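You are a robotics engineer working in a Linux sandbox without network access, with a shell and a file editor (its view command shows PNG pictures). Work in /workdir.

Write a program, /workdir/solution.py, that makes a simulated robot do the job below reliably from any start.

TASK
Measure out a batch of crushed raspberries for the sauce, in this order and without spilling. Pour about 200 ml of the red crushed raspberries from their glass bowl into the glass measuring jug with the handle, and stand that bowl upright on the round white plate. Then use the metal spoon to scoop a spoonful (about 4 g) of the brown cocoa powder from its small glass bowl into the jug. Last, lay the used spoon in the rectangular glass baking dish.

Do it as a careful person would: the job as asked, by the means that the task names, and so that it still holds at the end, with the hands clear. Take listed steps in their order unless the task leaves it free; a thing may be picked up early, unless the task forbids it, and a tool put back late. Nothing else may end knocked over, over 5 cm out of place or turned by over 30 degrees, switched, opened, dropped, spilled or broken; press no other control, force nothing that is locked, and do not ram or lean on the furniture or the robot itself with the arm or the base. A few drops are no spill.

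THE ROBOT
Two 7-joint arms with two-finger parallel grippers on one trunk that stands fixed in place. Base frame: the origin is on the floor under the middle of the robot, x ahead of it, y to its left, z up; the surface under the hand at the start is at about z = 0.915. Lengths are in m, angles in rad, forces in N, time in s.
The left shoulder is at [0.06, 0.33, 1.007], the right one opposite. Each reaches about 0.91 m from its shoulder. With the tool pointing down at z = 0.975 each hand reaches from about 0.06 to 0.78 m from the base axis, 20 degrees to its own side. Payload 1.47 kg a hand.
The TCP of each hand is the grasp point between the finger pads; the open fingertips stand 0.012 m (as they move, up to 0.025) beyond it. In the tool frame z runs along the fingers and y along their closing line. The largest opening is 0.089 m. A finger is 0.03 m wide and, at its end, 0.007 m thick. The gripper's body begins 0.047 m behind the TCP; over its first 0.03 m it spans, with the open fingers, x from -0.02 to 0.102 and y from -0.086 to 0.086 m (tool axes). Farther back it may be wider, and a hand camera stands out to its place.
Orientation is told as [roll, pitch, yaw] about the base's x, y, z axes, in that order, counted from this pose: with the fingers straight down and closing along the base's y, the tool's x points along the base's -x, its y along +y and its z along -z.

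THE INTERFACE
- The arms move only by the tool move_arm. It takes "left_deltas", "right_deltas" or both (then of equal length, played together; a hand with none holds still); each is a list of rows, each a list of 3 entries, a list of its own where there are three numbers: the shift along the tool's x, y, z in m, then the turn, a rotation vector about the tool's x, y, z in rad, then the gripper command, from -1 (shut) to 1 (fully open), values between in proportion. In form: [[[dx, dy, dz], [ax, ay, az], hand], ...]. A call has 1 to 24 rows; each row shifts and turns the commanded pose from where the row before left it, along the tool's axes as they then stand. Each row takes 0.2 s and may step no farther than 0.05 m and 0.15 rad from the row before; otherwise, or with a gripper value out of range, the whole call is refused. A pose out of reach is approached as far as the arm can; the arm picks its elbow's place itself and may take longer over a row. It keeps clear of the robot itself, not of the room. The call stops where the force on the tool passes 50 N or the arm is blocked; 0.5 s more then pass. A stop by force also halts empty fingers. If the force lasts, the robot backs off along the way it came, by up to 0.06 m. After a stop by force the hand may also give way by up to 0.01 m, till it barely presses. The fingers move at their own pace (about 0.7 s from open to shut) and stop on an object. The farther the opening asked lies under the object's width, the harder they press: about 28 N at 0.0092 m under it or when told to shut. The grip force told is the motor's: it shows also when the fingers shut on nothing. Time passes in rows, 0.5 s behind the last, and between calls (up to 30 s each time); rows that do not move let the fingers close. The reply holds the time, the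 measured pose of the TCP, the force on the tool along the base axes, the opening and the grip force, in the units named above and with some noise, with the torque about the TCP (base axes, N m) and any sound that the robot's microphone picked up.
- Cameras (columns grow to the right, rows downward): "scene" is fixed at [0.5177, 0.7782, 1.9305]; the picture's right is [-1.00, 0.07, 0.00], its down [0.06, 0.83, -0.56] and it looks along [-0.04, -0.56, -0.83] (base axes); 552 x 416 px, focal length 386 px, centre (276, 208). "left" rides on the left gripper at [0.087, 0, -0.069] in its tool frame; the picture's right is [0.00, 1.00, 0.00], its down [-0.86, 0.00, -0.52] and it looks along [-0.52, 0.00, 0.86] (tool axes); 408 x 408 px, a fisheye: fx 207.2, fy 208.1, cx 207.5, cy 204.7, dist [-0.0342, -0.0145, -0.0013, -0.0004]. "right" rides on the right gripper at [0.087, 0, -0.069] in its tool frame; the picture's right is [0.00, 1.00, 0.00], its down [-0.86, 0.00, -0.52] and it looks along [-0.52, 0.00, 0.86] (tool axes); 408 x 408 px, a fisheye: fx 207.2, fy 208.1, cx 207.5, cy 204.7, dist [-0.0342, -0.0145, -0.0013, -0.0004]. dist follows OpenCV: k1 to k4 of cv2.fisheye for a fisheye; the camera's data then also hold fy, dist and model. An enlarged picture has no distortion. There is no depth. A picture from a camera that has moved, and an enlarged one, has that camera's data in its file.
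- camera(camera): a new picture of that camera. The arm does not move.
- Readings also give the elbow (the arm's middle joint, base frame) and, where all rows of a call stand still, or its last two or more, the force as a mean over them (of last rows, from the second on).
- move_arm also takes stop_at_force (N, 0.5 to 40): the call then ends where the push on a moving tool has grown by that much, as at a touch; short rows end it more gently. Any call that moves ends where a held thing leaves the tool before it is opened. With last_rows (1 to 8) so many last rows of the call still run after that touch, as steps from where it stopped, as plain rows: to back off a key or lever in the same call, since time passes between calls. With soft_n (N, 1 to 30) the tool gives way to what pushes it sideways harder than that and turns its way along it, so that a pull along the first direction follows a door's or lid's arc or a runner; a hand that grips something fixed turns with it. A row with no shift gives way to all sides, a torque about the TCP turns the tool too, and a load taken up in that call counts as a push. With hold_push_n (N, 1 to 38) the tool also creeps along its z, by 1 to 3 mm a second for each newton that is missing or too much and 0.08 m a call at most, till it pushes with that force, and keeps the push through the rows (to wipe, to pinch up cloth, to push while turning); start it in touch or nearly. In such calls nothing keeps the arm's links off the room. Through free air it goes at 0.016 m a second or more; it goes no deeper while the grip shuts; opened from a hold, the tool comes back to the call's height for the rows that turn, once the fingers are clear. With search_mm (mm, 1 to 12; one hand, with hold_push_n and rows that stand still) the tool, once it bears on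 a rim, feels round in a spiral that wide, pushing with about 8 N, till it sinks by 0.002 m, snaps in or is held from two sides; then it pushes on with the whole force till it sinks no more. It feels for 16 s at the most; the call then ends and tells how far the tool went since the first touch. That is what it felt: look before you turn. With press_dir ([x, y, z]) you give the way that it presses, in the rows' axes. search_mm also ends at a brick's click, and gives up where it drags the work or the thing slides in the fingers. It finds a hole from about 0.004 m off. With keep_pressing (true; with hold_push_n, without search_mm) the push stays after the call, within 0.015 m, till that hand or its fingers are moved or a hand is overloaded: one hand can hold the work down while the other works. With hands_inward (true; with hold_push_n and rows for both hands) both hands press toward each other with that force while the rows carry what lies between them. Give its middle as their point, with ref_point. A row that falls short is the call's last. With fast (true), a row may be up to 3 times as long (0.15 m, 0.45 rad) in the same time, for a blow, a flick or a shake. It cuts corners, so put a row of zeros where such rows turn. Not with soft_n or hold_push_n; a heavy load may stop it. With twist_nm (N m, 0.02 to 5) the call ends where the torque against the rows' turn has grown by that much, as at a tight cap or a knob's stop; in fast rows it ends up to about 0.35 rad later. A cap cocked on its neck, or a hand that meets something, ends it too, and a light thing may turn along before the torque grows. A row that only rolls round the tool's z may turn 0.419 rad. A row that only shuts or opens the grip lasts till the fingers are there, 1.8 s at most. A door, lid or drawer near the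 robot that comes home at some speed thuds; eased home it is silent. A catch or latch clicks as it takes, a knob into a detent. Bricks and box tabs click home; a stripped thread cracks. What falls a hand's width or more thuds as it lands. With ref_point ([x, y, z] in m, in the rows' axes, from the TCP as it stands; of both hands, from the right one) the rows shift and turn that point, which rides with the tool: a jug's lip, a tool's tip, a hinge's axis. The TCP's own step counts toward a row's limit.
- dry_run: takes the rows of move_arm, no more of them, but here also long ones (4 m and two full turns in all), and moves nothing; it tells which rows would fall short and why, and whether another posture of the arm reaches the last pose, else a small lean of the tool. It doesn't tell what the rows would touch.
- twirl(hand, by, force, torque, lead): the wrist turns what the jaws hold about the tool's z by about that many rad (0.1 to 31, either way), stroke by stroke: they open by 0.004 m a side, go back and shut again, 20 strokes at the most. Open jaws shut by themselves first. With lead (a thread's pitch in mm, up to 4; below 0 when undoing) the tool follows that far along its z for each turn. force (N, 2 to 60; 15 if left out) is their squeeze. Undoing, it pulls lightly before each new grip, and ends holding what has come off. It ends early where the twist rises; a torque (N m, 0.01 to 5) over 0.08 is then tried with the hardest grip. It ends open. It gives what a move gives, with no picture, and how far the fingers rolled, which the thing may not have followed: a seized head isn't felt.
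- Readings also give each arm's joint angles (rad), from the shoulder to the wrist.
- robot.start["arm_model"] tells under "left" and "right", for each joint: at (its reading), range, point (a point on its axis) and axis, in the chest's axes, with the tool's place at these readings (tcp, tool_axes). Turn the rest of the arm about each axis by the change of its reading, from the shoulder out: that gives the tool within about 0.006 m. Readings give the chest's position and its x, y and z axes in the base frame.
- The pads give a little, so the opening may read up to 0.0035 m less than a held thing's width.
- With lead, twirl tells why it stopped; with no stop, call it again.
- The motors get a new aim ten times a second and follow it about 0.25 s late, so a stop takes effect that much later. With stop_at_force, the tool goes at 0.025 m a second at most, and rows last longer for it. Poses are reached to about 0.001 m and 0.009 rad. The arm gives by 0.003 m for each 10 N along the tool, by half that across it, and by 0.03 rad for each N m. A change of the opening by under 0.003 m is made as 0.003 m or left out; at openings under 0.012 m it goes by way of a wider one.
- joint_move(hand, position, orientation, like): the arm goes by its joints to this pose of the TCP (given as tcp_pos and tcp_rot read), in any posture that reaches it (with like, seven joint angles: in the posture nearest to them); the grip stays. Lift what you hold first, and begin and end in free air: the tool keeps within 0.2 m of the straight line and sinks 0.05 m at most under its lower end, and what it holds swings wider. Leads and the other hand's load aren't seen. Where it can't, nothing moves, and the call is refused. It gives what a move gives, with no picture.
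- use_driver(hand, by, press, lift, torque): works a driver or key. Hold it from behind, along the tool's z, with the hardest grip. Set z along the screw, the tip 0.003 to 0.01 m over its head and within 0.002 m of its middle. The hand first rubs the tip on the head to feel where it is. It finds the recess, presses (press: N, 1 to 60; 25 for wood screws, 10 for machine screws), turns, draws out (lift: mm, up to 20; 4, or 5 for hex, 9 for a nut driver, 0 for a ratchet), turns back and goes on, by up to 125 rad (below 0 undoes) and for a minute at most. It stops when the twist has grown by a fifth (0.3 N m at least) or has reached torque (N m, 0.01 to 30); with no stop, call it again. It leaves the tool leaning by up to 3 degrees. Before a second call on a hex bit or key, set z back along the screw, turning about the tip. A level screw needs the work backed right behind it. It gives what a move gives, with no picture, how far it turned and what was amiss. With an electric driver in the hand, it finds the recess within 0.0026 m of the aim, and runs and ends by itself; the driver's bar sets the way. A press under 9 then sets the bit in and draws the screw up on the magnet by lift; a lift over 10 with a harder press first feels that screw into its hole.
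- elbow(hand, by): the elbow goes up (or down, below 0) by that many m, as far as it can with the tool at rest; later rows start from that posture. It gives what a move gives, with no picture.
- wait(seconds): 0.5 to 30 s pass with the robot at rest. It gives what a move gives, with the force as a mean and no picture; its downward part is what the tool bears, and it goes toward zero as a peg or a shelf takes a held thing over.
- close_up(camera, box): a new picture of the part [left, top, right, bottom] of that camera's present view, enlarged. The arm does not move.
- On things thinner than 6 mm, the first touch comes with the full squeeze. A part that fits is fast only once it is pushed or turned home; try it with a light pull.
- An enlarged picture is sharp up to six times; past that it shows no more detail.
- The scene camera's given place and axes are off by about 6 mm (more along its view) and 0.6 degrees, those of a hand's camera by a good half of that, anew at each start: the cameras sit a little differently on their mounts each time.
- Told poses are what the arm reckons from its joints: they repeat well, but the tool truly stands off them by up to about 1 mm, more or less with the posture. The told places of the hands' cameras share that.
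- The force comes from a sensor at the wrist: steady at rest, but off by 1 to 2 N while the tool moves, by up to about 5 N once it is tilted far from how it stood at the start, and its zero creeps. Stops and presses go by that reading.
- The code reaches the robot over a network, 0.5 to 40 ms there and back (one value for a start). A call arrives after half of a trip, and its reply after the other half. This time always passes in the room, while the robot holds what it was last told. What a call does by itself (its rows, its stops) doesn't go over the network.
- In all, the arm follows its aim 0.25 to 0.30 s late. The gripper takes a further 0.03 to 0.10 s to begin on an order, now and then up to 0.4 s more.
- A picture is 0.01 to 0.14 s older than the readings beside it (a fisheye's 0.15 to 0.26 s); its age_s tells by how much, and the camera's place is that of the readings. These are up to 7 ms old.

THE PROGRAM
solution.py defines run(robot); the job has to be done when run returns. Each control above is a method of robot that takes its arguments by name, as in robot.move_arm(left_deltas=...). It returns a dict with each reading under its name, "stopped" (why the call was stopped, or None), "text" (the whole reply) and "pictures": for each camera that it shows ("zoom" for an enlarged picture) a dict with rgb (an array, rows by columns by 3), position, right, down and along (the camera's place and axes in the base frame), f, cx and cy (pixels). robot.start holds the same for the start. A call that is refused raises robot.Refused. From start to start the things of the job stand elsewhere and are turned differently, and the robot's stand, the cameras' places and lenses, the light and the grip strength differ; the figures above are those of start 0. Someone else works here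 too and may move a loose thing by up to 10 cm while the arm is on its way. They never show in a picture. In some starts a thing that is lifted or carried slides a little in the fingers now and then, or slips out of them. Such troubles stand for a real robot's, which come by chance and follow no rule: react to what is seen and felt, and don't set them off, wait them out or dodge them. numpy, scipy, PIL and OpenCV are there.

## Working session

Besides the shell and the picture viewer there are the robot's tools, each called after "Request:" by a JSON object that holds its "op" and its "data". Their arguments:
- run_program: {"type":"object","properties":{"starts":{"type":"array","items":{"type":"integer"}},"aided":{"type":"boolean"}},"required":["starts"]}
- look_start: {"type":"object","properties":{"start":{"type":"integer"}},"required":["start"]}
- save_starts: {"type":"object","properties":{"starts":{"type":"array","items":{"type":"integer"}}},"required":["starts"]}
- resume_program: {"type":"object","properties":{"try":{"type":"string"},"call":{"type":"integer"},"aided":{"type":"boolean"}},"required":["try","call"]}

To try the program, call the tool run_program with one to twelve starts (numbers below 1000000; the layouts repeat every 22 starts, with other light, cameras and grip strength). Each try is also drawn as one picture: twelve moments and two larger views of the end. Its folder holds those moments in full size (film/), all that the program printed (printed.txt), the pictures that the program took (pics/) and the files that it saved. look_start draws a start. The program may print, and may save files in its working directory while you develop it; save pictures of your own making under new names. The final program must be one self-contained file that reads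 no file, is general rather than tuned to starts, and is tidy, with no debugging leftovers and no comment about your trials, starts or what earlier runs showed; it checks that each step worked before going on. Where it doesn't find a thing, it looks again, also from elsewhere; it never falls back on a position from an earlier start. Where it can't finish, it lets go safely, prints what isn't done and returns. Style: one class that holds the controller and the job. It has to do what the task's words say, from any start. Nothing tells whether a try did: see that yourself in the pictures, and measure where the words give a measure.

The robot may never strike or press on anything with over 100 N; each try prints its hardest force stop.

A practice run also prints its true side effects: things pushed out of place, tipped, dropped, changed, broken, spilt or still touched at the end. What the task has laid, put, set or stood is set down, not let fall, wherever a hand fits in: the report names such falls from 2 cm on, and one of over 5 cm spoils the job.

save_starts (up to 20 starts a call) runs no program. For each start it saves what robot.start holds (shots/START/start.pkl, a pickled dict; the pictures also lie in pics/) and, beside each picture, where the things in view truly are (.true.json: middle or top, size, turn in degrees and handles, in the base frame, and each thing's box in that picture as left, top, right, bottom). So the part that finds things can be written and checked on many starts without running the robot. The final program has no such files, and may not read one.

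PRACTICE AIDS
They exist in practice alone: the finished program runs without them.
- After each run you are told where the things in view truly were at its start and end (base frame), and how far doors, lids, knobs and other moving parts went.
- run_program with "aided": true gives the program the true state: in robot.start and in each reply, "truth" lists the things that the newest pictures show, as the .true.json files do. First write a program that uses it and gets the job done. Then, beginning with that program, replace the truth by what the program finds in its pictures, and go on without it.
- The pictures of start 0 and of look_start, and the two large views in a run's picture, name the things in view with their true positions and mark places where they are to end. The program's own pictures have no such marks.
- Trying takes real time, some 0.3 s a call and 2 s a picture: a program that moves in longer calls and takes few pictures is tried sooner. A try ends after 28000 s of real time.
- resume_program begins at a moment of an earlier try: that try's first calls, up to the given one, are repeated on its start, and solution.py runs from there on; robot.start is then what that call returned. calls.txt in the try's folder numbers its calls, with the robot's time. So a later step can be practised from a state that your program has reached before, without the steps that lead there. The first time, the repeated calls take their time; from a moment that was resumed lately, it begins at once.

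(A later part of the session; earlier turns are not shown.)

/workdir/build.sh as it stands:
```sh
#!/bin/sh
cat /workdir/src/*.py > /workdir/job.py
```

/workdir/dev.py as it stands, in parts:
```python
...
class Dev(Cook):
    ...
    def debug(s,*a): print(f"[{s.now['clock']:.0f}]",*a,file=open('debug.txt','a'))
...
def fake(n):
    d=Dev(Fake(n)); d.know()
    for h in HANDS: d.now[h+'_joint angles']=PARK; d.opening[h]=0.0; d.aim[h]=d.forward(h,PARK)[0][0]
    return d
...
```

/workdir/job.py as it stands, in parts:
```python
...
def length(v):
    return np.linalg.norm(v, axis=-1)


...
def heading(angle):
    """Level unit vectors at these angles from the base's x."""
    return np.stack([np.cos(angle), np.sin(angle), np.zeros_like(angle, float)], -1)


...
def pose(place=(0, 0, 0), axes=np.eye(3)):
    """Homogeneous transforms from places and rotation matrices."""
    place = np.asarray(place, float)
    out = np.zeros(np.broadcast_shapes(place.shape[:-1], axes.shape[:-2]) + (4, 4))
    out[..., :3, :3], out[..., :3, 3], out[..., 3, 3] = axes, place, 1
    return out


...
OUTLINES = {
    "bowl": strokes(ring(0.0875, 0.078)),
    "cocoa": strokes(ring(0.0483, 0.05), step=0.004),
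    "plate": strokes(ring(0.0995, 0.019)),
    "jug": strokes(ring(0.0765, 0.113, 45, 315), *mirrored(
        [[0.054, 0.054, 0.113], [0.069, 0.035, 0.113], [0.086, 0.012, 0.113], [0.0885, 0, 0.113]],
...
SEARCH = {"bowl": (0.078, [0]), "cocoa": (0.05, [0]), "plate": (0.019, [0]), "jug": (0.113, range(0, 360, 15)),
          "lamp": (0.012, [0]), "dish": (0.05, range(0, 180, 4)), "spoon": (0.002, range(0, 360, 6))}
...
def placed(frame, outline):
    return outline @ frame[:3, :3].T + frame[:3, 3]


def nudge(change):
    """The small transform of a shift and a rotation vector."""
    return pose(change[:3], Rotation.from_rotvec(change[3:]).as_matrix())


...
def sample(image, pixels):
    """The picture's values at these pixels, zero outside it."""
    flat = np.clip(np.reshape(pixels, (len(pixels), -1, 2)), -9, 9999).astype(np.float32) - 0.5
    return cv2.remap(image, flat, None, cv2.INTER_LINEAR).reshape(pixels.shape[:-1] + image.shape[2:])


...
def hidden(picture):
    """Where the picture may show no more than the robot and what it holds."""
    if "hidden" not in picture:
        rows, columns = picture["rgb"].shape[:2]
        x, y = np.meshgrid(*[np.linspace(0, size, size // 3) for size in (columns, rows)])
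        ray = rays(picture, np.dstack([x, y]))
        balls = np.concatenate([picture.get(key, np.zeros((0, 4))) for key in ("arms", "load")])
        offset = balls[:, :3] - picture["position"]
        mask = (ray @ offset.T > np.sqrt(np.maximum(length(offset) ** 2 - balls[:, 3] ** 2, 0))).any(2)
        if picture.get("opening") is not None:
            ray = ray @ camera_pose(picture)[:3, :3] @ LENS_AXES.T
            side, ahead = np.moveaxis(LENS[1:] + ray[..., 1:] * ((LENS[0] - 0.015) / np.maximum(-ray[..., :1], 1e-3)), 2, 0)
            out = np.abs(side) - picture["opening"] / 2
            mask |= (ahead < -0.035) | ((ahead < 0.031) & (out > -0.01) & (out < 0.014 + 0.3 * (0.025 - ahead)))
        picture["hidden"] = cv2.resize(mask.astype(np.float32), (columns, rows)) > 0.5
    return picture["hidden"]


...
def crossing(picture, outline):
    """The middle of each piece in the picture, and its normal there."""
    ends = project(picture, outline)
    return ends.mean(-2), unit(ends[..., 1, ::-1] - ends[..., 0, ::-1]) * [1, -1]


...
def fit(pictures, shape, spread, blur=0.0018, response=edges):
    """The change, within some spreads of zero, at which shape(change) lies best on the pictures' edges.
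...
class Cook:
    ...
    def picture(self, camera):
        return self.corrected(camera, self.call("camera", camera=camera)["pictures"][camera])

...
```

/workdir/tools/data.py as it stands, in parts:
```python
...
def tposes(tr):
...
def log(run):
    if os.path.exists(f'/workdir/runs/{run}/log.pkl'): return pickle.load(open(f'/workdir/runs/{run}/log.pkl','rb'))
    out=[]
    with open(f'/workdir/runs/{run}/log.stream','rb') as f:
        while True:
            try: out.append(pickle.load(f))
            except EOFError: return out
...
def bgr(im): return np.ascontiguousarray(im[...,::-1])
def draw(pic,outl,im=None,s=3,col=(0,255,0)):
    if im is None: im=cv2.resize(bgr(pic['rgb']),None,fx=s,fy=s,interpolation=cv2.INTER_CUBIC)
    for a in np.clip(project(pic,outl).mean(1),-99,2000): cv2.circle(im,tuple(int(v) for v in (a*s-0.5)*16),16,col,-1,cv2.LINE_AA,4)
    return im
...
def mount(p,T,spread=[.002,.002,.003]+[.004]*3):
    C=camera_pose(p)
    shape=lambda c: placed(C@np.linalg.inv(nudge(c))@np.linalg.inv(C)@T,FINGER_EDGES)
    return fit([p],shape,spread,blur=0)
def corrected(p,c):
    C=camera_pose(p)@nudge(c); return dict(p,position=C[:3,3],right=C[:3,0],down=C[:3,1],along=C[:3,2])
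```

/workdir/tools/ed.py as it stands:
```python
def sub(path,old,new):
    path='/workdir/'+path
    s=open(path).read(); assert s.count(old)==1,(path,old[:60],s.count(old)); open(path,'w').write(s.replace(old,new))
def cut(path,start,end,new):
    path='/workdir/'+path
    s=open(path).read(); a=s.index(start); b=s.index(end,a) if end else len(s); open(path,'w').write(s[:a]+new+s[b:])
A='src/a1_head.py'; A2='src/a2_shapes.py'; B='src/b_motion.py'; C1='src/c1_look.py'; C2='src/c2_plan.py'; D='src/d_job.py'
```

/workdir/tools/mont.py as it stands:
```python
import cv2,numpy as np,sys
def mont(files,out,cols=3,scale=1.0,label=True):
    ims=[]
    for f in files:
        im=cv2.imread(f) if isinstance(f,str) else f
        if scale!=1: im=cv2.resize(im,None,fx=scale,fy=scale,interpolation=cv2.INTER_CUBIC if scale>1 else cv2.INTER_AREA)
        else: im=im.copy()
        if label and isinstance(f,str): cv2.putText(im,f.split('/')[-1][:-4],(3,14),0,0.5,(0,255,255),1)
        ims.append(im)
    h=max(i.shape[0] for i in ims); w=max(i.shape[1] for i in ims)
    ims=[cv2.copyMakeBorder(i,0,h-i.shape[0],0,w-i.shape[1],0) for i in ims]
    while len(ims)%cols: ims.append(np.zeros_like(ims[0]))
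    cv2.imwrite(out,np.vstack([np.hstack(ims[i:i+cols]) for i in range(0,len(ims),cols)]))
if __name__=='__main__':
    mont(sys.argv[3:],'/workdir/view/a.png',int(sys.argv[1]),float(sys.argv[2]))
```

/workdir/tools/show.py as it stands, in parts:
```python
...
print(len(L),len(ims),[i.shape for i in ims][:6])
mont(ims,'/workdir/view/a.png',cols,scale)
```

```bash
cd /workdir; grep -H END runs/031*/debug.txt | cut -c6-; for s in 222 223 225 226 228 234 235 239; do echo == $s; grep -E "scoop |brown|TROUBLE|scooped" runs/031_start$s/debug.txt | cut -c1-110 | tr '\n' ';' | sed 's/  */ /g'; echo; done; echo; sed -n '10,22p' runs/031_start220/debug.txt | cut -c1-150;  sed -n '10,20p' runs/031_start231/debug.txt | cut -c1-150
```

```text
031_start220/debug.txt:[452] END wall 913 cpu 52
031_start221/debug.txt:[455] END wall 992 cpu 50
031_start222/debug.txt:[190] END wall 584 cpu 32
031_start223/debug.txt:[270] END wall 832 cpu 33
031_start225/debug.txt:[147] END wall 478 cpu 21
031_start226/debug.txt:[308] END wall 793 cpu 33
031_start228/debug.txt:[210] END wall 666 cpu 26
031_start230/debug.txt:[683] END wall 2050 cpu 91
031_start231/debug.txt:[648] END wall 1265 cpu 78
031_start234/debug.txt:[171] END wall 545 cpu 22
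031_start235/debug.txt:[184] END wall 554 cpu 23
031_start239/debug.txt:[162] END wall 513 cpu 21
== 222
[41] STEP scoop wall 152;[72] scoop 0 5;[83] scooped err=[0.4 3.2 1. ] tilt est 0.0 true 7 cocoa:[-3, 1, 0];[83] brown 19.89;[86] brown 17.47;[90] brown 16.89;[102] brown 0.04;[111] TROUBLE RuntimeError('the dish is out of sight');
== 223
[37] STEP scoop wall 121;[101] scoop -0.008 5;[111] scooped err=[-0.4 2.7 1. ] tilt est 0.0 true 1 cocoa:[-2, 0, 0];[111] brown 3.7;[114] brown 0.02;[119] brown 0.01;[129] brown 0.01;[164] TROUBLE RuntimeError('the spoon is out of sight');
== 225
[40] STEP scoop wall 145;[81] scoop -0.004 1;[91] scooped err=[2.2 1.5 2. ] tilt est 0.0 true 4 cocoa:[-3, 2, 0];[91] brown 17.92;[95] brown 16.18;[103] brown 14.5;[113] brown 11.86;
== 226
[42] STEP scoop wall 139;[69] TROUBLE RuntimeError('the spoon slipped out of the fingers');[133] TROUBLE RuntimeError('the spoon is out of sight');[254] scoop 0 5;[264] scooped err=[2.3 0.9 2. ] tilt est 0.0 true 3 cocoa:[1, -2, 0];[264] brown 19.39;[268] brown 16.3;[273] brown 16.74;[283] brown 0.21;
== 228
[43] STEP scoop wall 138;[88] scoop 0 20;[99] scooped err=[ 6. -7.3 -3. ] tilt est 0.0 true 21 cocoa:[1, 2, 0];[99] brown 0.13;[99] TROUBLE RuntimeError('the spoon has slid in the fingers');[142] scoop 0 4;[152] scooped err=[ 2.5 3.4 -1. ] tilt est 0.0 true 18 cocoa:[-2, 2, 0];[152] brown 15.48;[158] brown 12.33;[171] brown 12.0;[182] brown 0.0;
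== 234
[40] STEP scoop wall 124;[70] scoop 0 5;[80] scooped err=[2. 4.2 2. ] tilt est 0.0 true 1 cocoa:[4, 2, 0];[80] brown 22.44;[84] brown 19.34;[88] brown 21.28;[98] brown 2.15;
== 235
[37] STEP scoop wall 138;[123] scoop -0.008 18;[134] scooped err=[-0.1 -1.6 1. ] tilt est 0.0 true 1 cocoa:[-1, 0, 0];[134] brown 11.24;[138] brown 7.61;[148] brown 9.31;[158] brown 8.31;
== 239
[46] STEP scoop wall 162;[78] scoop -0.008 5;[88] scooped err=[1.6 1.6 2. ] tilt est 0.0 true 2 cocoa:[1, 0, 0];[88] brown 3.31;[92] brown 0.06;[97] brown 0.02;[107] brown 0.02;

[47]   examine spoon 0.025 1.27 spoon:[-2, -1, 0]y3 shift 4.0
[47] bowl:[0, -3, 0] cocoa:[0, -1, 0] plate:[-1, -1, 0] jug:[-1, -1, 0]y1 lamp:[-5, -4, 0]y0 dish:[1, 2, 0]y-0 spoon:[-2, -1, 0]y3
[47] STEP scoop wall 170
[47] takers [(0.4, 'left', [0.64, 0.0, -0.77], 3), (6.4, 'right', [0.64, 0.0, -0.77], 2)] 1.0s
[47] pick spoon right tool z [ 0.64  0.   -0.77] x [0.77 0.   0.64] yaw -78.0
[71]   travel right True [-1.17 -0.15  1.08  0.03  0.18 -0.12 -0.15]
[72]   examine spoon 0.12 1.53 spoon:[-1, -1, 0]y-0 shift 1.0
[74]   examine spoon 0.12 0.38 spoon:[0, 0, 0]y-1 shift 1.0
[74] TROUBLE RuntimeError('the spoon is out of sight')
[74] RECOVER RuntimeError('the spoon is out of sight')
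[134]   examine spoon 0.025 1.31 spoon:[-2, 6, 0]y3 shift 10.0
[134] takers [(0.4, 'left', [0.64, 0.0, -0.77], 3), (6.4, 'right', [0.64, 0.0, -0.77], 2)] 0.8s
[134] pick spoon left tool z [ 0.34  0.   -0.94] x [0.94 0.   0.34] yaw -78.0
[74]   examine spoon 0.025 1.57 spoon:[1, 3, 0]y2 shift 7.0
[102] bowl:[-3, 2, 0] cocoa:[-5, 3, 0] plate:[-4, 2, 0] jug:[-2, 2, 0]y0 lamp:[1, -1, 0]y8 dish:[-4, 0, 0]y1 spoon:[1, 3, 0]y2
[102] STEP scoop wall 285
[102] takers [(2.6, 'right', [0.64, 0.0, -0.77], 3)] 0.2s
[102] pick spoon right tool z [-0.34  0.   -0.94] x [-0.94  0.    0.34] yaw 175.0
[108]   examine spoon 0.12 0.51 spoon:[-1, -2, 0]y4 shift 5.0
[108] TROUBLE RuntimeError('the spoon is out of sight')
[108] RECOVER RuntimeError('the spoon is out of sight')
[157]   examine spoon 0.025 0.71 spoon:[-3, 3, 0]y1 shift 5.0
[179]   examine spoon 0.025 1.54 spoon:[1, 4, 0]y2 shift 2.0
[204] takers [(2.6, 'right', [0.64, 0.0, -0.77], 3)] 0.3s
```

```bash
cd /workdir/tools && python - <<'E'
from data import *
ims=[]
for s in (222,225,226,228,234,235):
    L=log(f'031_start{s}')
    b=[e for e in L if e['tag']=='before'][-1:]+[e for e in L if e['tag']=='brown'][-4:][1:]+[e for e in L if e['tag']=='side'][-1:]
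    for e in b:
        im=bgr(e['pic']['rgb']); im=cv2.resize(im,(260,260),interpolation=cv2.INTER_AREA); cv2.putText(im,f"{s} {e['tag']} {int(e['state']['clock'])}",(3,16),0,0.6,(0,255,255),2); ims.append(im)
mont(ims,'/workdir/view/a.png',5,1)
E
```

```text
(no output)
```

View /workdir/view/a.png

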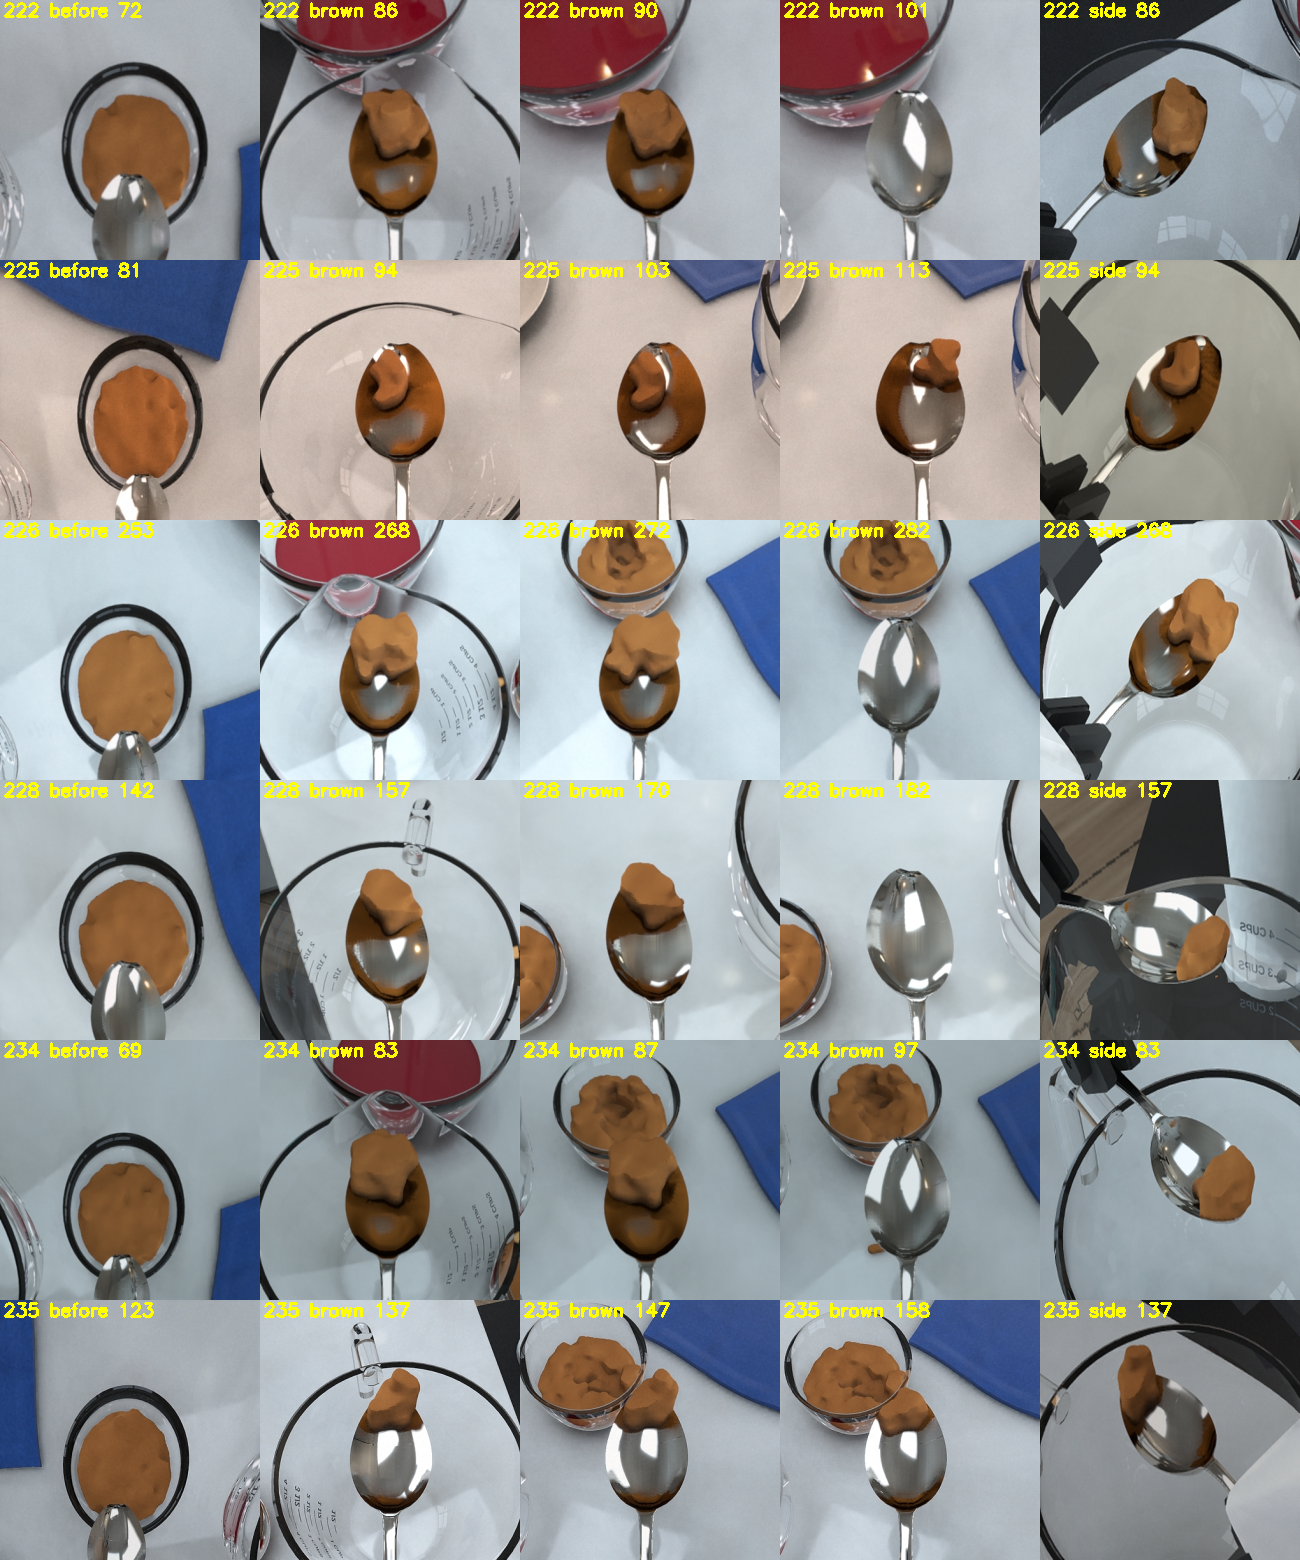

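```bash
cd /workdir/tools && grep -h "examine spoon 0.12" ../runs/031*/debug.txt | awk '{print $5}' | sort -n | tr '\n' ' '; python - <<'E'
from data import *
ims=[]
for s,ts in ((220,(72,74)),(231,(108,)),(230,None),(223,(164,)),(221,None)):
    L=log(f'031_start{s}')
    if ts is None:
        ts=[int(l[1:l.index(']')]) for l in open(f'../runs/031_start{s}/debug.txt') if 'TROUBLE' in l][:1]
    for e in L:
        if e['tag']=='ex_spoon' and round(e['state']['clock']) in ts:
            im=draw(e['pic'],placed(tposes(e['truth'])['spoon'],OUTLINES['spoon'])[::3],s=1); im=cv2.resize(im,(300,300),interpolation=cv2.INTER_AREA); cv2.putText(im,f"{s} {e['cam']} {e['state']['clock']}",(3,16),0,0.6,(0,255,255),2); ims.append(im)
mont(ims,'/workdir/view/a.png',5,1)
E
```

```text
0.13 0.17 0.18 0.2 0.22 0.28 0.3 0.33 0.36 0.38 0.38 0.38 0.41 0.41 0.42 0.46 0.46 0.47 0.48 0.51 0.52 0.53 0.53 0.53 0.54 0.54 0.54 0.55 0.56 0.56 0.6 0.62 0.69 0.7 0.74 0.79 0.8 0.8 0.8 0.8 0.81 0.81 0.82 0.83 0.84 0.84 0.86 0.88 0.91 0.95 0.98 0.99 1.0 1.01 1.03 1.04 1.06 1.06 1.07 1.09 1.09 1.1 1.11 1.12 1.12 1.12 1.13 1.16 1.19 1.19 1.2 1.21 1.22 1.22 1.26 1.27 1.27 1.28 1.33 1.36 1.37 1.42 1.48 1.48 1.49 1.5 1.51 1.52 1.53 1.54 1.54 1.55 1.62 1.65 1.65 1.68 1.71 1.74 1.76 1.78 1.85 1.86 2.17 
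```

View /workdir/view/a.png

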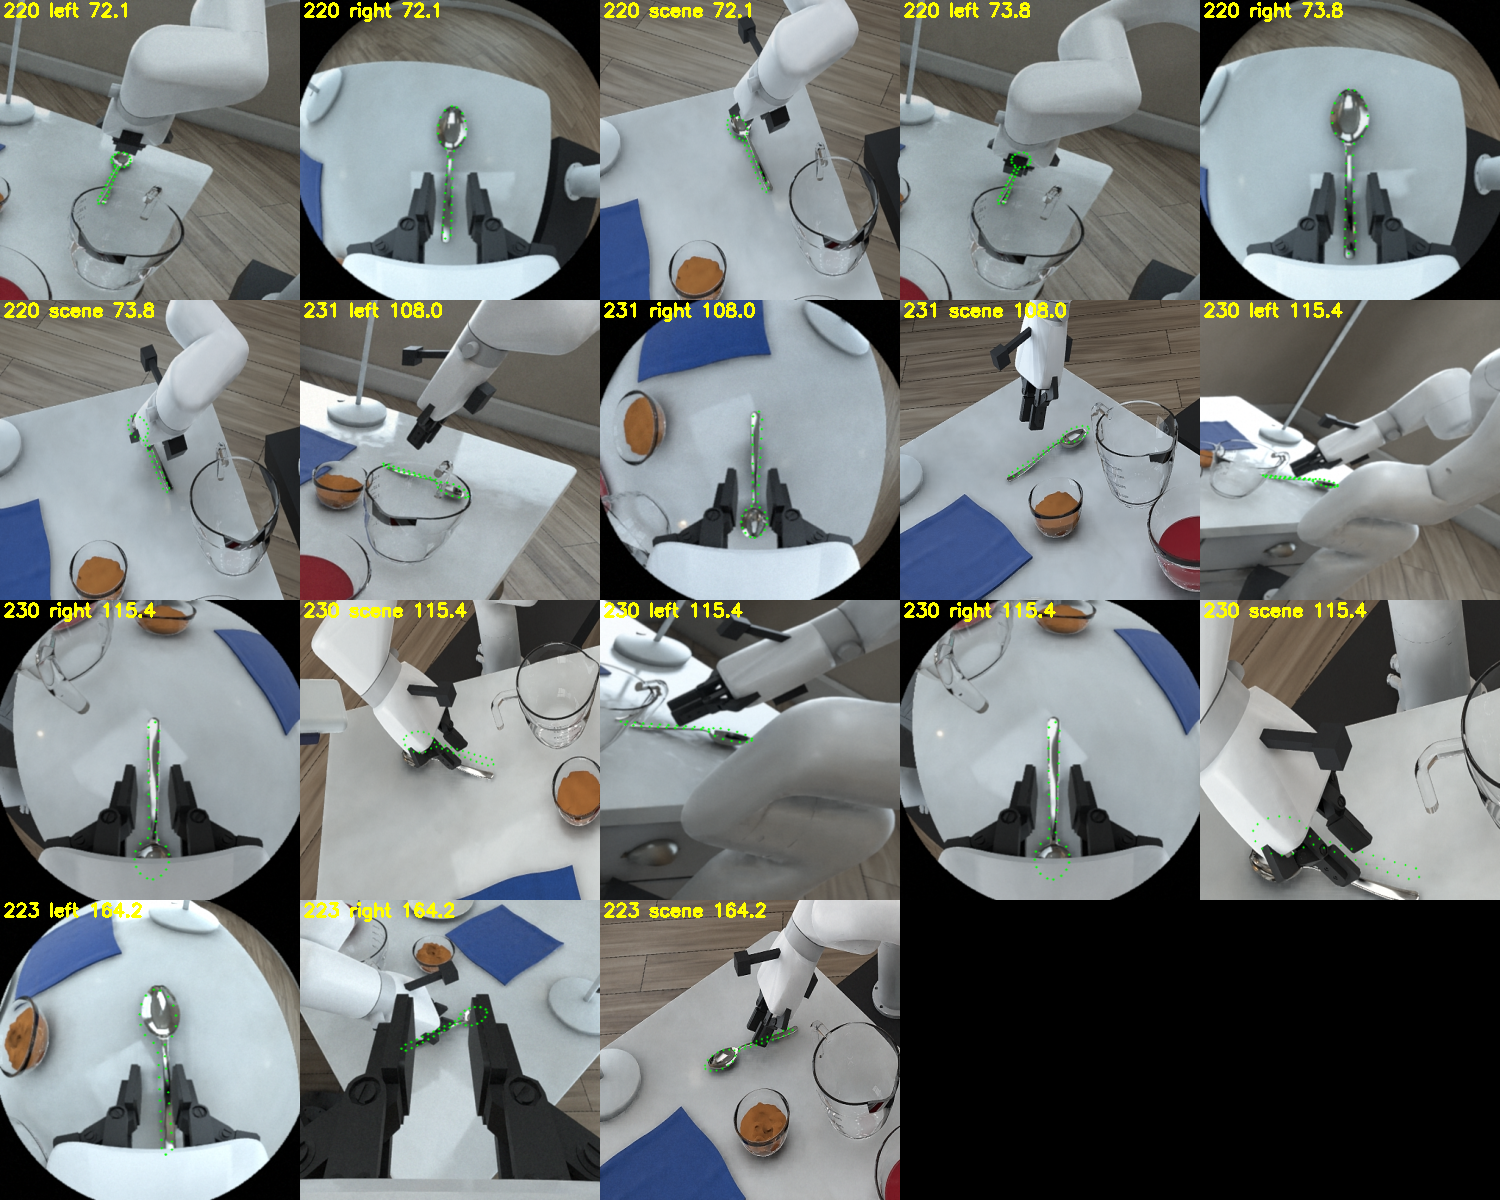

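```bash
cd /workdir/tools && python - <<'E'
from ed import *
sub(A2,"(out > -0.01) & (out <","(out > -0.001 - 0.15 * picture[\"opening\"]) & (out <")
E
cd ..; ./build.sh; cd tools; cat > t37.py <<'E'
from data import *
import glob,collections
rng=np.random.default_rng(1)
def state(e,lay=0):
    d=fake(lay); d.now.update(e['state']); o=e['own']
    d.things=o['things']; d.held=o['held']; d.hand=o['hand']; d.grip=o['grip']; d.aim=o['aim']; d.opening=o['opening']; d.mount[e['cam']]=e['mount']; d.doubt['scene']=0.004
    return d
def confirm(p,name,guess):
    outline=OUTLINES[name]
    standing=lambda c: guess@nudge([*c[:2],0,0,0,c[2]])
    c,sc=fit([p],lambda c:placed(standing(c),outline),[0.005,0.005,0.06*(len(SEARCH[name][1])>1)],blur=0.001)
    px,n=crossing(p,placed(standing(c),outline))
    vis=sample(np.float32(~hidden(p)&(p['rgb'].max(2)>8)),px[None])[0].mean()
    return sc[0]/max(vis,0.5),vis,standing(c)
if __name__=='__main__':
  R=collections.defaultdict(list)
  for run in sorted(glob.glob('/workdir/runs/031*')):
    L=log(run.split('/')[-1]); cnt=collections.Counter()
    for e in L:
        if e['tag'].startswith('ex_') and e['cam']!='scene':
            name=e['tag'][3:]; T=tposes(e['truth']).get(name)
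            if T is None or length(e['pic']['position']-T[:3,3])>0.36 or cnt[name]>7: continue
            cnt[name]+=1
            d=state(e); p=d.corrected(e['cam'],e['pic'])
            g=T@nudge([*rng.uniform(-0.008,0.008,2),0,0,0,rng.uniform(-0.06,0.06)]); s,vis,N=confirm(p,name,g)
            err=(np.linalg.inv(T)@N)[:2,3]*1000
            bad=[]
            for k in range(3):
                g=T@pose(heading(rng.uniform(0,6.3))*rng.uniform(0.03,0.1)); s2,_,N2=confirm(p,name,g)
                bad.append(s2)
            R[name].append((s,vis,abs(err[0]),abs(err[1]),max(bad)))
  for k,v in R.items():
    v=np.array(v); print(k,len(v))
    for i,n in enumerate(('score','vis','ex','ey','bad')): print('  ',n,np.quantile(v[:,i],[0,0.05,0.25,0.5,0.9,1]).round(2))
    print('   worst',v[np.argsort(-np.hypot(v[:,2],v[:,3]))[:4]].round(2).tolist())
E
python t37.py
```

```text
spoon 78
   score [0.57 0.62 0.7  0.76 0.85 0.92]
   vis [0.37 0.61 0.73 0.88 1.   1.  ]
   ex [ 0.05  0.13  1.18  1.99  4.66 11.  ]
   ey [0.1  0.25 0.84 1.45 2.97 8.31]
   bad [0.03 0.12 0.24 0.34 0.5  0.65]
   worst [[0.73, 0.53, 11.0, 8.31, 0.55], [0.62, 0.87, 10.75, 5.06, 0.45], [0.7, 0.63, 8.71, 0.97, 0.33], [0.69, 0.69, 7.74, 0.33, 0.46]]
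cocoa 9
   score [0.82 0.85 0.89 0.95 1.04 1.07]
   vis [0.85 0.86 0.89 0.95 0.97 0.97]
   ex [0.71 0.83 1.32 1.48 3.33 3.61]
   ey [0.18 0.26 0.57 1.42 2.88 2.93]
   bad [0.14 0.16 0.21 0.26 0.47 0.48]
   worst [[0.89, 0.95, 3.26, 2.67, 0.19], [0.96, 0.89, 3.61, 1.42, 0.26], [0.88, 0.97, 1.58, 2.93, 0.33], [1.07, 0.85, 1.02, 2.87, 0.14]]
jug 8
   score [0.61 0.65 0.74 0.87 1.02 1.02]
   vis [0.62 0.63 0.64 0.82 0.91 0.91]
   ex [0.06 0.09 0.14 0.75 1.78 2.45]
   ey [0.13 0.4  0.91 0.97 1.94 2.15]
   bad [0.07 0.1  0.15 0.19 0.36 0.43]
   worst [[0.74, 0.91, 2.45, 0.9, 0.16], [0.82, 0.91, 1.12, 2.15, 0.15], [1.02, 0.62, 1.5, 1.85, 0.43], [0.94, 0.64, 0.14, 1.69, 0.23]]
dish 13
   score [0.33 0.39 0.44 0.46 0.53 0.57]
   vis [0.56 0.56 0.6  0.71 0.73 0.73]
   ex [0.29 0.56 1.29 3.58 6.4  6.53]
   ey [0.03 0.04 1.33 1.51 4.11 4.41]
   bad [0.2  0.21 0.28 0.35 0.43 0.46]
   worst [[0.51, 0.61, 6.39, 4.25, 0.33], [0.57, 0.6, 6.53, 3.5, 0.46], [0.46, 0.71, 6.4, 1.45, 0.35], [0.51, 0.61, 4.4, 3.57, 0.45]]
```

```bash
cd /workdir/tools && grep -h "examine dish 0.12" ../runs/031*/debug.txt | awk '{print $5,$6}' | sort -n | tr '\n' ' '; echo; grep -B6 -A8 "slipped out" ../runs/031_start226/debug.txt | cut -c1-160; grep -B12 -m1 "has slid" ../runs/031_start228/debug.txt | cut -c1-160; grep -h "in hand spoon" ../runs/031_start2{22,25,34}/debug.txt | cut -c1-100 | head -24
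```

```text
0.52 dish:[-4, 0.54 dish:[-7, 0.64 dish:[-2, 0.67 dish:[3, 0.87 dish:[-1, 0.93 dish:[1, 0.94 dish:[0, 1.09 dish:[3, 1.23 dish:[3, 
[42] takers [(0.8, 'right', [0.64, 0.0, -0.77], 3)] 0.3s
[42] pick spoon right tool z [-0.64  0.   -0.77] x [-0.77  0.    0.64] yaw 176.0
[60]   examine spoon 0.12 0.54 spoon:[-2, -2, 0]y1 shift 5.0
[61]   examine spoon 0.12 0.54 spoon:[-1, -2, 0]y1 shift 1.0
[66]    STOP move_arm stopped in row 7 (right hand): the force on the tool changed by as much as was asked; the commanded pose now lies on the row's lin
[69]    STOP move_arm stopped in row 4 (right hand): the held thing left the tool; the commanded pose is now the measured one
[69] TROUBLE RuntimeError('the spoon slipped out of the fingers')
[69] RECOVER RuntimeError('the spoon slipped out of the fingers')
[123]   examine spoon 0.025 1.23 spoon:[0, -3, 0]y-0 shift 1.0
[123] takers [(0.8, 'right', [0.64, 0.0, -0.77], 3)] 0.2s
[123] pick spoon right tool z [-0.64  0.   -0.77] x [-0.77  0.    0.64] yaw 177.0
[131]   examine spoon 0.12 0.55 spoon:[-1, -1, 0]y-1 shift 2.0
[133]   examine spoon 0.12 0.54 spoon:[-3, -2, 0]y1 shift 2.0
[133] TROUBLE RuntimeError('the spoon is out of sight')
[133] RECOVER RuntimeError('the spoon is out of sight')
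[187]   examine spoon 0.025 1.22 spoon:[2, -3, 0]y0 shift 2.0
[83]   picked spoon 0.0092 27.7 err=[-0.4  2.6  0. ] tilt est 0.0 true 16
[83] bring cocoa
[83]   in hand spoon err=[ 3.  -6.  -3.1] tilt est 10.4 true 16 turned [ 0.  10.4 -0.6] w 0.0092
[88]   examine cocoa 0.12 2.6 cocoa:[1, 2, 0] shift 2.0
[88]   in hand spoon err=[  3.3  -0.7 -10.7] tilt est 46.7 true 36 turned [ 0.   4.7 -0.1] w 0.0092
[88]   way 20
[88] scoop 0 20
[99]   scooped err=[ 6.  -7.3 -3. ] tilt est 0.0 true 21 cocoa:[1, 2, 0]
[99]   in hand spoon err=[  9.  -11.6  -4.3] tilt est 2.3 true 21 turned [-0.   2.3  0.4] w 0.0092
[99]   brown 0.13
[99] bring jug
[99]   in hand spoon err=[ 11.7 -15.5  -5.4] tilt est 3.5 true 21 turned [-0.   1.2  0.4] w 0.0092
[99] TROUBLE RuntimeError('the spoon has slid in the fingers')
[69]   in hand spoon err=[ 3.2  7.1 -2.4] tilt est 8.0 true 7 turned [0. 8. 1.] w 0.0087
[72]   in hand spoon err=[-0.5  3.3 -1.1] tilt est 34.8 true 35 turned [ 0.  -7.2  0.9] w 0.0087
[83]   in hand spoon err=[0.4 3.8 0.7] tilt est 1.1 true 7 turned [-0.   1.1  0.5] w 0.0087
[83]   in hand spoon err=[0.5 3.8 0.7] tilt est 1.2 true 7 turned [-0.   0.1  0.1] w 0.0087
[86]   in hand spoon err=[-1.7  3.8  1.1] tilt est 0.2 true 8 turned [ 0.   0.2 -0.2] w 0.0087
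[86]   in hand spoon err=[-1.6  3.7  1.2] tilt est 0.1 true 8 turned [-0.  -0.1  0.1] w 0.0087
[90]   in hand spoon err=[-3.3  2.3  1. ] tilt est 0.3 true 7 turned [ 0.   0.3 -0.4] w 0.0087
[102]   in hand spoon err=[-2.4  2.5  1.4] tilt est 0.7 true 7 turned [-0.  -0.7  0.2] w 0.0087
[102]   in hand spoon err=[-2.2  2.5  1.6] tilt est 0.6 true 7 turned [-0.   0.2  0.1] w 0.0087
[166]   in hand spoon err=[1.7 1.5 2.7] tilt est 0.7 true 6 turned [0.  0.7 0.1] w 0.0087
[167]   in hand spoon err=[1.4 1.5 2.3] tilt est 0.3 true 7 turned [0.  0.3 0.2] w 0.0087
[75]   in hand spoon err=[-0.9 -1.9  1.4] tilt est 0.8 true 4 turned [-0.   0.8 -0. ] w 0.0087
[81]   in hand spoon err=[2.5 1.  0.7] tilt est 48.0 true 46 turned [0.  6.  0.6] w 0.0087
[91]   in hand spoon err=[2.1 1.8 2.1] tilt est 0.1 true 4 turned [-0.  -0.1  0. ] w 0.0087
[91]   in hand spoon err=[2.  0.9 2.2] tilt est 0.1 true 4 turned [-0.  -0.  -0.1] w 0.0087
[95]   in hand spoon err=[1.1 1.9 2.9] tilt est 5.1 true 4 turned [ 0.   5.1 -0.1] w 0.0084
[95]   in hand spoon err=[1.  1.8 3.2] tilt est 5.3 true 4 turned [ 0.   0.2 -0.1] w 0.0084
[103]   in hand spoon err=[1.6 0.1 4. ] tilt est 0.3 true 4 turned [ 0.  -0.3  0.2] w 0.0084
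[113]   in hand spoon err=[ 1.6 -0.1  3.2] tilt est 0.2 true 4 turned [ 0.   0.2 -0.4] w 0.0084
[113]   in hand spoon err=[ 1.6 -0.1  4.4] tilt est 0.3 true 4 turned [ 0.   0.2 -0.2] w 0.0084
[125]   in hand spoon err=[1.2 1.4 4.4] tilt est 0.0 true 4 turned [ 0.  -0.   0.2] w 0.0084
[66]   in hand spoon err=[0.9 3.5 0.5] tilt est 0.4 true 1 turned [-0.   0.4 -0.4] w 0.0087
[70]   in hand spoon err=[ 1.1  3.3 -1.2] tilt est 43.8 true 43 turned [0.  1.8 0.2] w 0.0087
[80]   in hand spoon err=[1.7 3.5 2. ] tilt est 0.3 true 1 turned [0.  0.3 0.4] w 0.0087
```

```bash
cd /workdir; ls; wc -l src/*.py dev.py; cat build.sh; cat src/a1_head.py
```

```text
__pycache__
build.sh
dev.py
job.py
kin.py
lib.py
old
pics
runs
shots
solution.py
src
start0
tools
view
  161 src/a1_head.py
  265 src/a2_shapes.py
  281 src/b_motion.py
  230 src/c1_look.py
  175 src/c2_plan.py
  282 src/d_job.py
  190 dev.py
 1584 total
#!/bin/sh
cat /workdir/src/*.py > /workdir/job.py
"""Pour 200 ml of raspberries into the jug, add a spoonful of cocoa, and put bowl and spoon away."""
from collections import namedtuple

import cv2
import numpy as np
from scipy import fft, ndimage
from scipy.spatial.transform import Rotation

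HANDS = ("left", "right")
CAMERAS = HANDS + ("scene",)
AHEAD, ACROSS, UP = np.eye(3)
COMPASS = np.radians(np.arange(0, 360, 15))
TOOL_DOWN = np.diag([-1.0, 1.0, -1.0])
COUNTER = 0.915
SIDE_ROOM = 0.92
BATCH, SPOONFUL = 200.0, 4.0

# Postures from which a hand's camera looks across the counter, down on its own side, and farther out.
LOOKOUTS = np.array([[-1.31, -0.39, 0, 1.9, 1.25, 2.19, -1.7], [0.37, -1.11, 0.07, 2.17, -0.65, 1.47, 0.62],
                     [-0.23, -1.11, 0.07, 2.17, -0.65, 1.47, 0.62]])

# Sizes of the round things: radius and height of the rim.
ROUND = {"bowl": (0.0875, 0.079), "jug": (0.076, 0.115), "cocoa": (0.048, 0.051), "plate": (0.099, 0.020)}
DISH_HALF, DISH_FLOOR, DISH_HEIGHT = np.array([0.195, 0.12]), np.array([0.145, 0.095]), 0.052

# Balls (x, y, z, radius in the thing's own frame) that cover the lamp, the bowl and the spoon.
BALLS = {"lamp": np.array([[0, 0, -0.04, 0.09], [-0.04, 0.02, 0.43, 0.05], [-0.085, 0.08, 0.425, 0.07]]
                          + [[0, 0, z, 0.03] for z in np.arange(0.06, 0.45, 0.045)]),
         "bowl": np.array([[0.06 * np.cos(a), 0.06 * np.sin(a), 0.052, 0.028] for a in COMPASS[::3]]
                          + [[0.035 * np.cos(a), 0.035 * np.sin(a), 0.025, 0.026] for a in COMPASS[::6]]),
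         "spoon": np.array([[0.085, 0, 0.002, 0.011], [0.06, 0.009, 0, 0.011], [0.06, -0.009, 0, 0.011],
                            [-0.05, 0, -0.004, 0.006], [-0.09, 0, -0.006, 0.006]])}
SPOON_TIP, SPOON_HEAD = np.array([0.095, 0, 0.003]), np.array([0.063, 0, 0.003])
# How high the origin of a thing lies over what it rests on, and how high the floors of plate and dish lie.
RESTING = {"spoon": 0.009}
FLOORS = {"plate": 0.006, "dish": 0.007}
# Half the length and width of the patch of counter that a thing leaves bare.
FOOTPRINTS = {"bowl": (0.105, 0.105), "spoon": (0.12, 0.04)}
# For each thing that is picked up: the fingers' opening before the grip, the least and the most that they read
# with a sound grip, and how far back along their approach they hover and take the last look.
PINCH = {"bowl": (0.03, 0.003, 0.011, 0.075, 0.048), "spoon": (0.025, 0.005, 0.014, 0.07, 0.025)}

# The hand's camera in the tool frame: place, and the picture's right, down and view axes as columns.
LENS = np.array([0.0875, 0.0, -0.0694])
LENS_AXES = np.array([[0.0, -0.8566, -0.516], [1.0, 0.0, 0.0], [0.0, -0.516, 0.8566]])

# Balls (x, y, z, radius in the tool frame) that cover the gripper's body, its camera and the wrist.
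HAND_BALLS = np.array([[0, y, -0.067, 0.022] for y in (-0.05, -0.025, 0, 0.025, 0.05)]
                      + [[0, y, -0.11, 0.038] for y in (-0.025, 0.025)]
                      + [[-0.035, 0, -0.115, 0.026], [0.087, 0, -0.076, 0.028], [0.05, 0, -0.11, 0.018],
                         [0, 0, -0.16, 0.045], [0, 0, -0.21, 0.05], [0, 0, -0.26, 0.058]])

# For the vessels: a level, the radius there, how the radius grows with the level, and the ml up to that level.
GAUGES = {"bowl": (0.0313, 0.0733, 0.55, 350), "jug": (0.0325, 0.057, 0.36, 203)}
# The ml of thick puree that stay in the bowl at these tilts (degrees).
TILTS, KEPT = np.array([[22, 30, 36, 40, 44, 47, 52, 55, 58, 65, 75], [720, 494, 364, 296, 240, 205, 157, 133, 113, 76, 40]])
# The ways to pour: in which direction, and how far round the rim from the grip.
POURS = np.array([[direction, lip] for lip in np.radians([180, 155, -155, 130, -130]) for direction in COMPASS])

# A choice of ways for a carried thing: its poses (ways x steps), a cost for each way, what the fingers and the
# thing may touch on them, and whether the thing has to stay level on its way there.
Stage = namedtuple("Stage", "ways cost touching level")


def length(v):
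    return np.linalg.norm(v, axis=-1)


def unit(v):
    v = np.asarray(v, float)
    return v / np.maximum(length(v), 1e-12)[..., None]


def heading(angle):
    """Level unit vectors at these angles from the base's x."""
    return np.stack([np.cos(angle), np.sin(angle), np.zeros_like(angle, float)], -1)


def bearing(v):
    return np.arctan2(v[..., 1], v[..., 0])


def wrap(angle):
    return (angle + np.pi) % (2 * np.pi) - np.pi


def turn(axis, angle):
    """Rotation matrices about an axis; both may be arrays."""
    vector = unit(axis) * np.asarray(angle, float)[..., None]
    return Rotation.from_rotvec(vector.reshape(-1, 3)).as_matrix().reshape(vector.shape + (3,))


def turn_vector(matrix):
    return Rotation.from_matrix(matrix.reshape(-1, 3, 3)).as_rotvec().reshape(matrix.shape[:-1])


def pose(place=(0, 0, 0), axes=np.eye(3)):
    """Homogeneous transforms from places and rotation matrices."""
    place = np.asarray(place, float)
    out = np.zeros(np.broadcast_shapes(place.shape[:-1], axes.shape[:-2]) + (4, 4))
    out[..., :3, :3], out[..., :3, 3], out[..., 3, 3] = axes, place, 1
    return out


def spun(axis, angle):
    return pose(axes=turn(axis, angle))


def moved(frame, points):
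    """Points given in a frame, expressed in that frame's parent."""
    return np.asarray(points) @ np.swapaxes(frame[..., :3, :3], -1, -2) + (
        frame[..., None, :3, 3] if np.ndim(points) > 1 else frame[..., :3, 3])


def between(a, b, share):
    """The pose that lies this share of the way from a to b."""
    vector = turn_vector(b[..., :3, :3] @ np.swapaxes(a[..., :3, :3], -1, -2))
    return pose(a[..., :3, 3] + share * (b[..., :3, 3] - a[..., :3, 3]),
                turn(vector, share * length(vector)) @ a[..., :3, :3])


def tool_axes(along, closing):
    along = unit(along)
    closing = unit(closing - along * np.sum(closing * along, -1)[..., None])
    return np.stack([np.cross(closing, along), closing, along], -1)


def project(picture, points):
    """Pixels at which points of the base frame appear."""
    offset = np.asarray(points, float) - picture["position"]
    x, y, z = offset @ picture["right"], offset @ picture["down"], offset @ picture["along"]
    if picture.get("model") == "fisheye":
        radius = np.hypot(x, y) + 1e-12
        angle = np.minimum(np.arctan2(radius, z), 1.4)
        scale = angle * np.polyval([*picture["dist"][::-1], 1], angle ** 2) / radius
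    else:
        scale = 1 / np.maximum(z, 1e-4)
    return np.stack([picture["cx"] + picture["f"] * x * scale,
                     picture["cy"] + picture.get("fy", picture["f"]) * y * scale], -1)


def rays(picture, pixels):
    pixels = np.asarray(pixels, float)
    x = (pixels[..., 0] - picture["cx"]) / picture["f"]
    y = (pixels[..., 1] - picture["cy"]) / picture.get("fy", picture["f"])
    z = np.ones_like(x)
    if picture.get("model") == "fisheye":
        bent = np.clip(np.hypot(x, y), 1e-9, 1.2)
        angle = bent
        for _ in range(10):
            angle = bent / np.polyval([*picture["dist"][::-1], 1], angle ** 2)
        z = np.hypot(x, y) / np.tan(angle)
    return unit(x[..., None] * picture["right"] + y[..., None] * picture["down"] + z[..., None] * picture["along"])


def on_level(picture, pixels, height):
    """Where the rays of these pixels meet a level plane."""
    ray = rays(picture, pixels)
    return picture["position"] + ray * ((height - picture["position"][2]) / np.minimum(ray[..., 2], -1e-3))[..., None]
```

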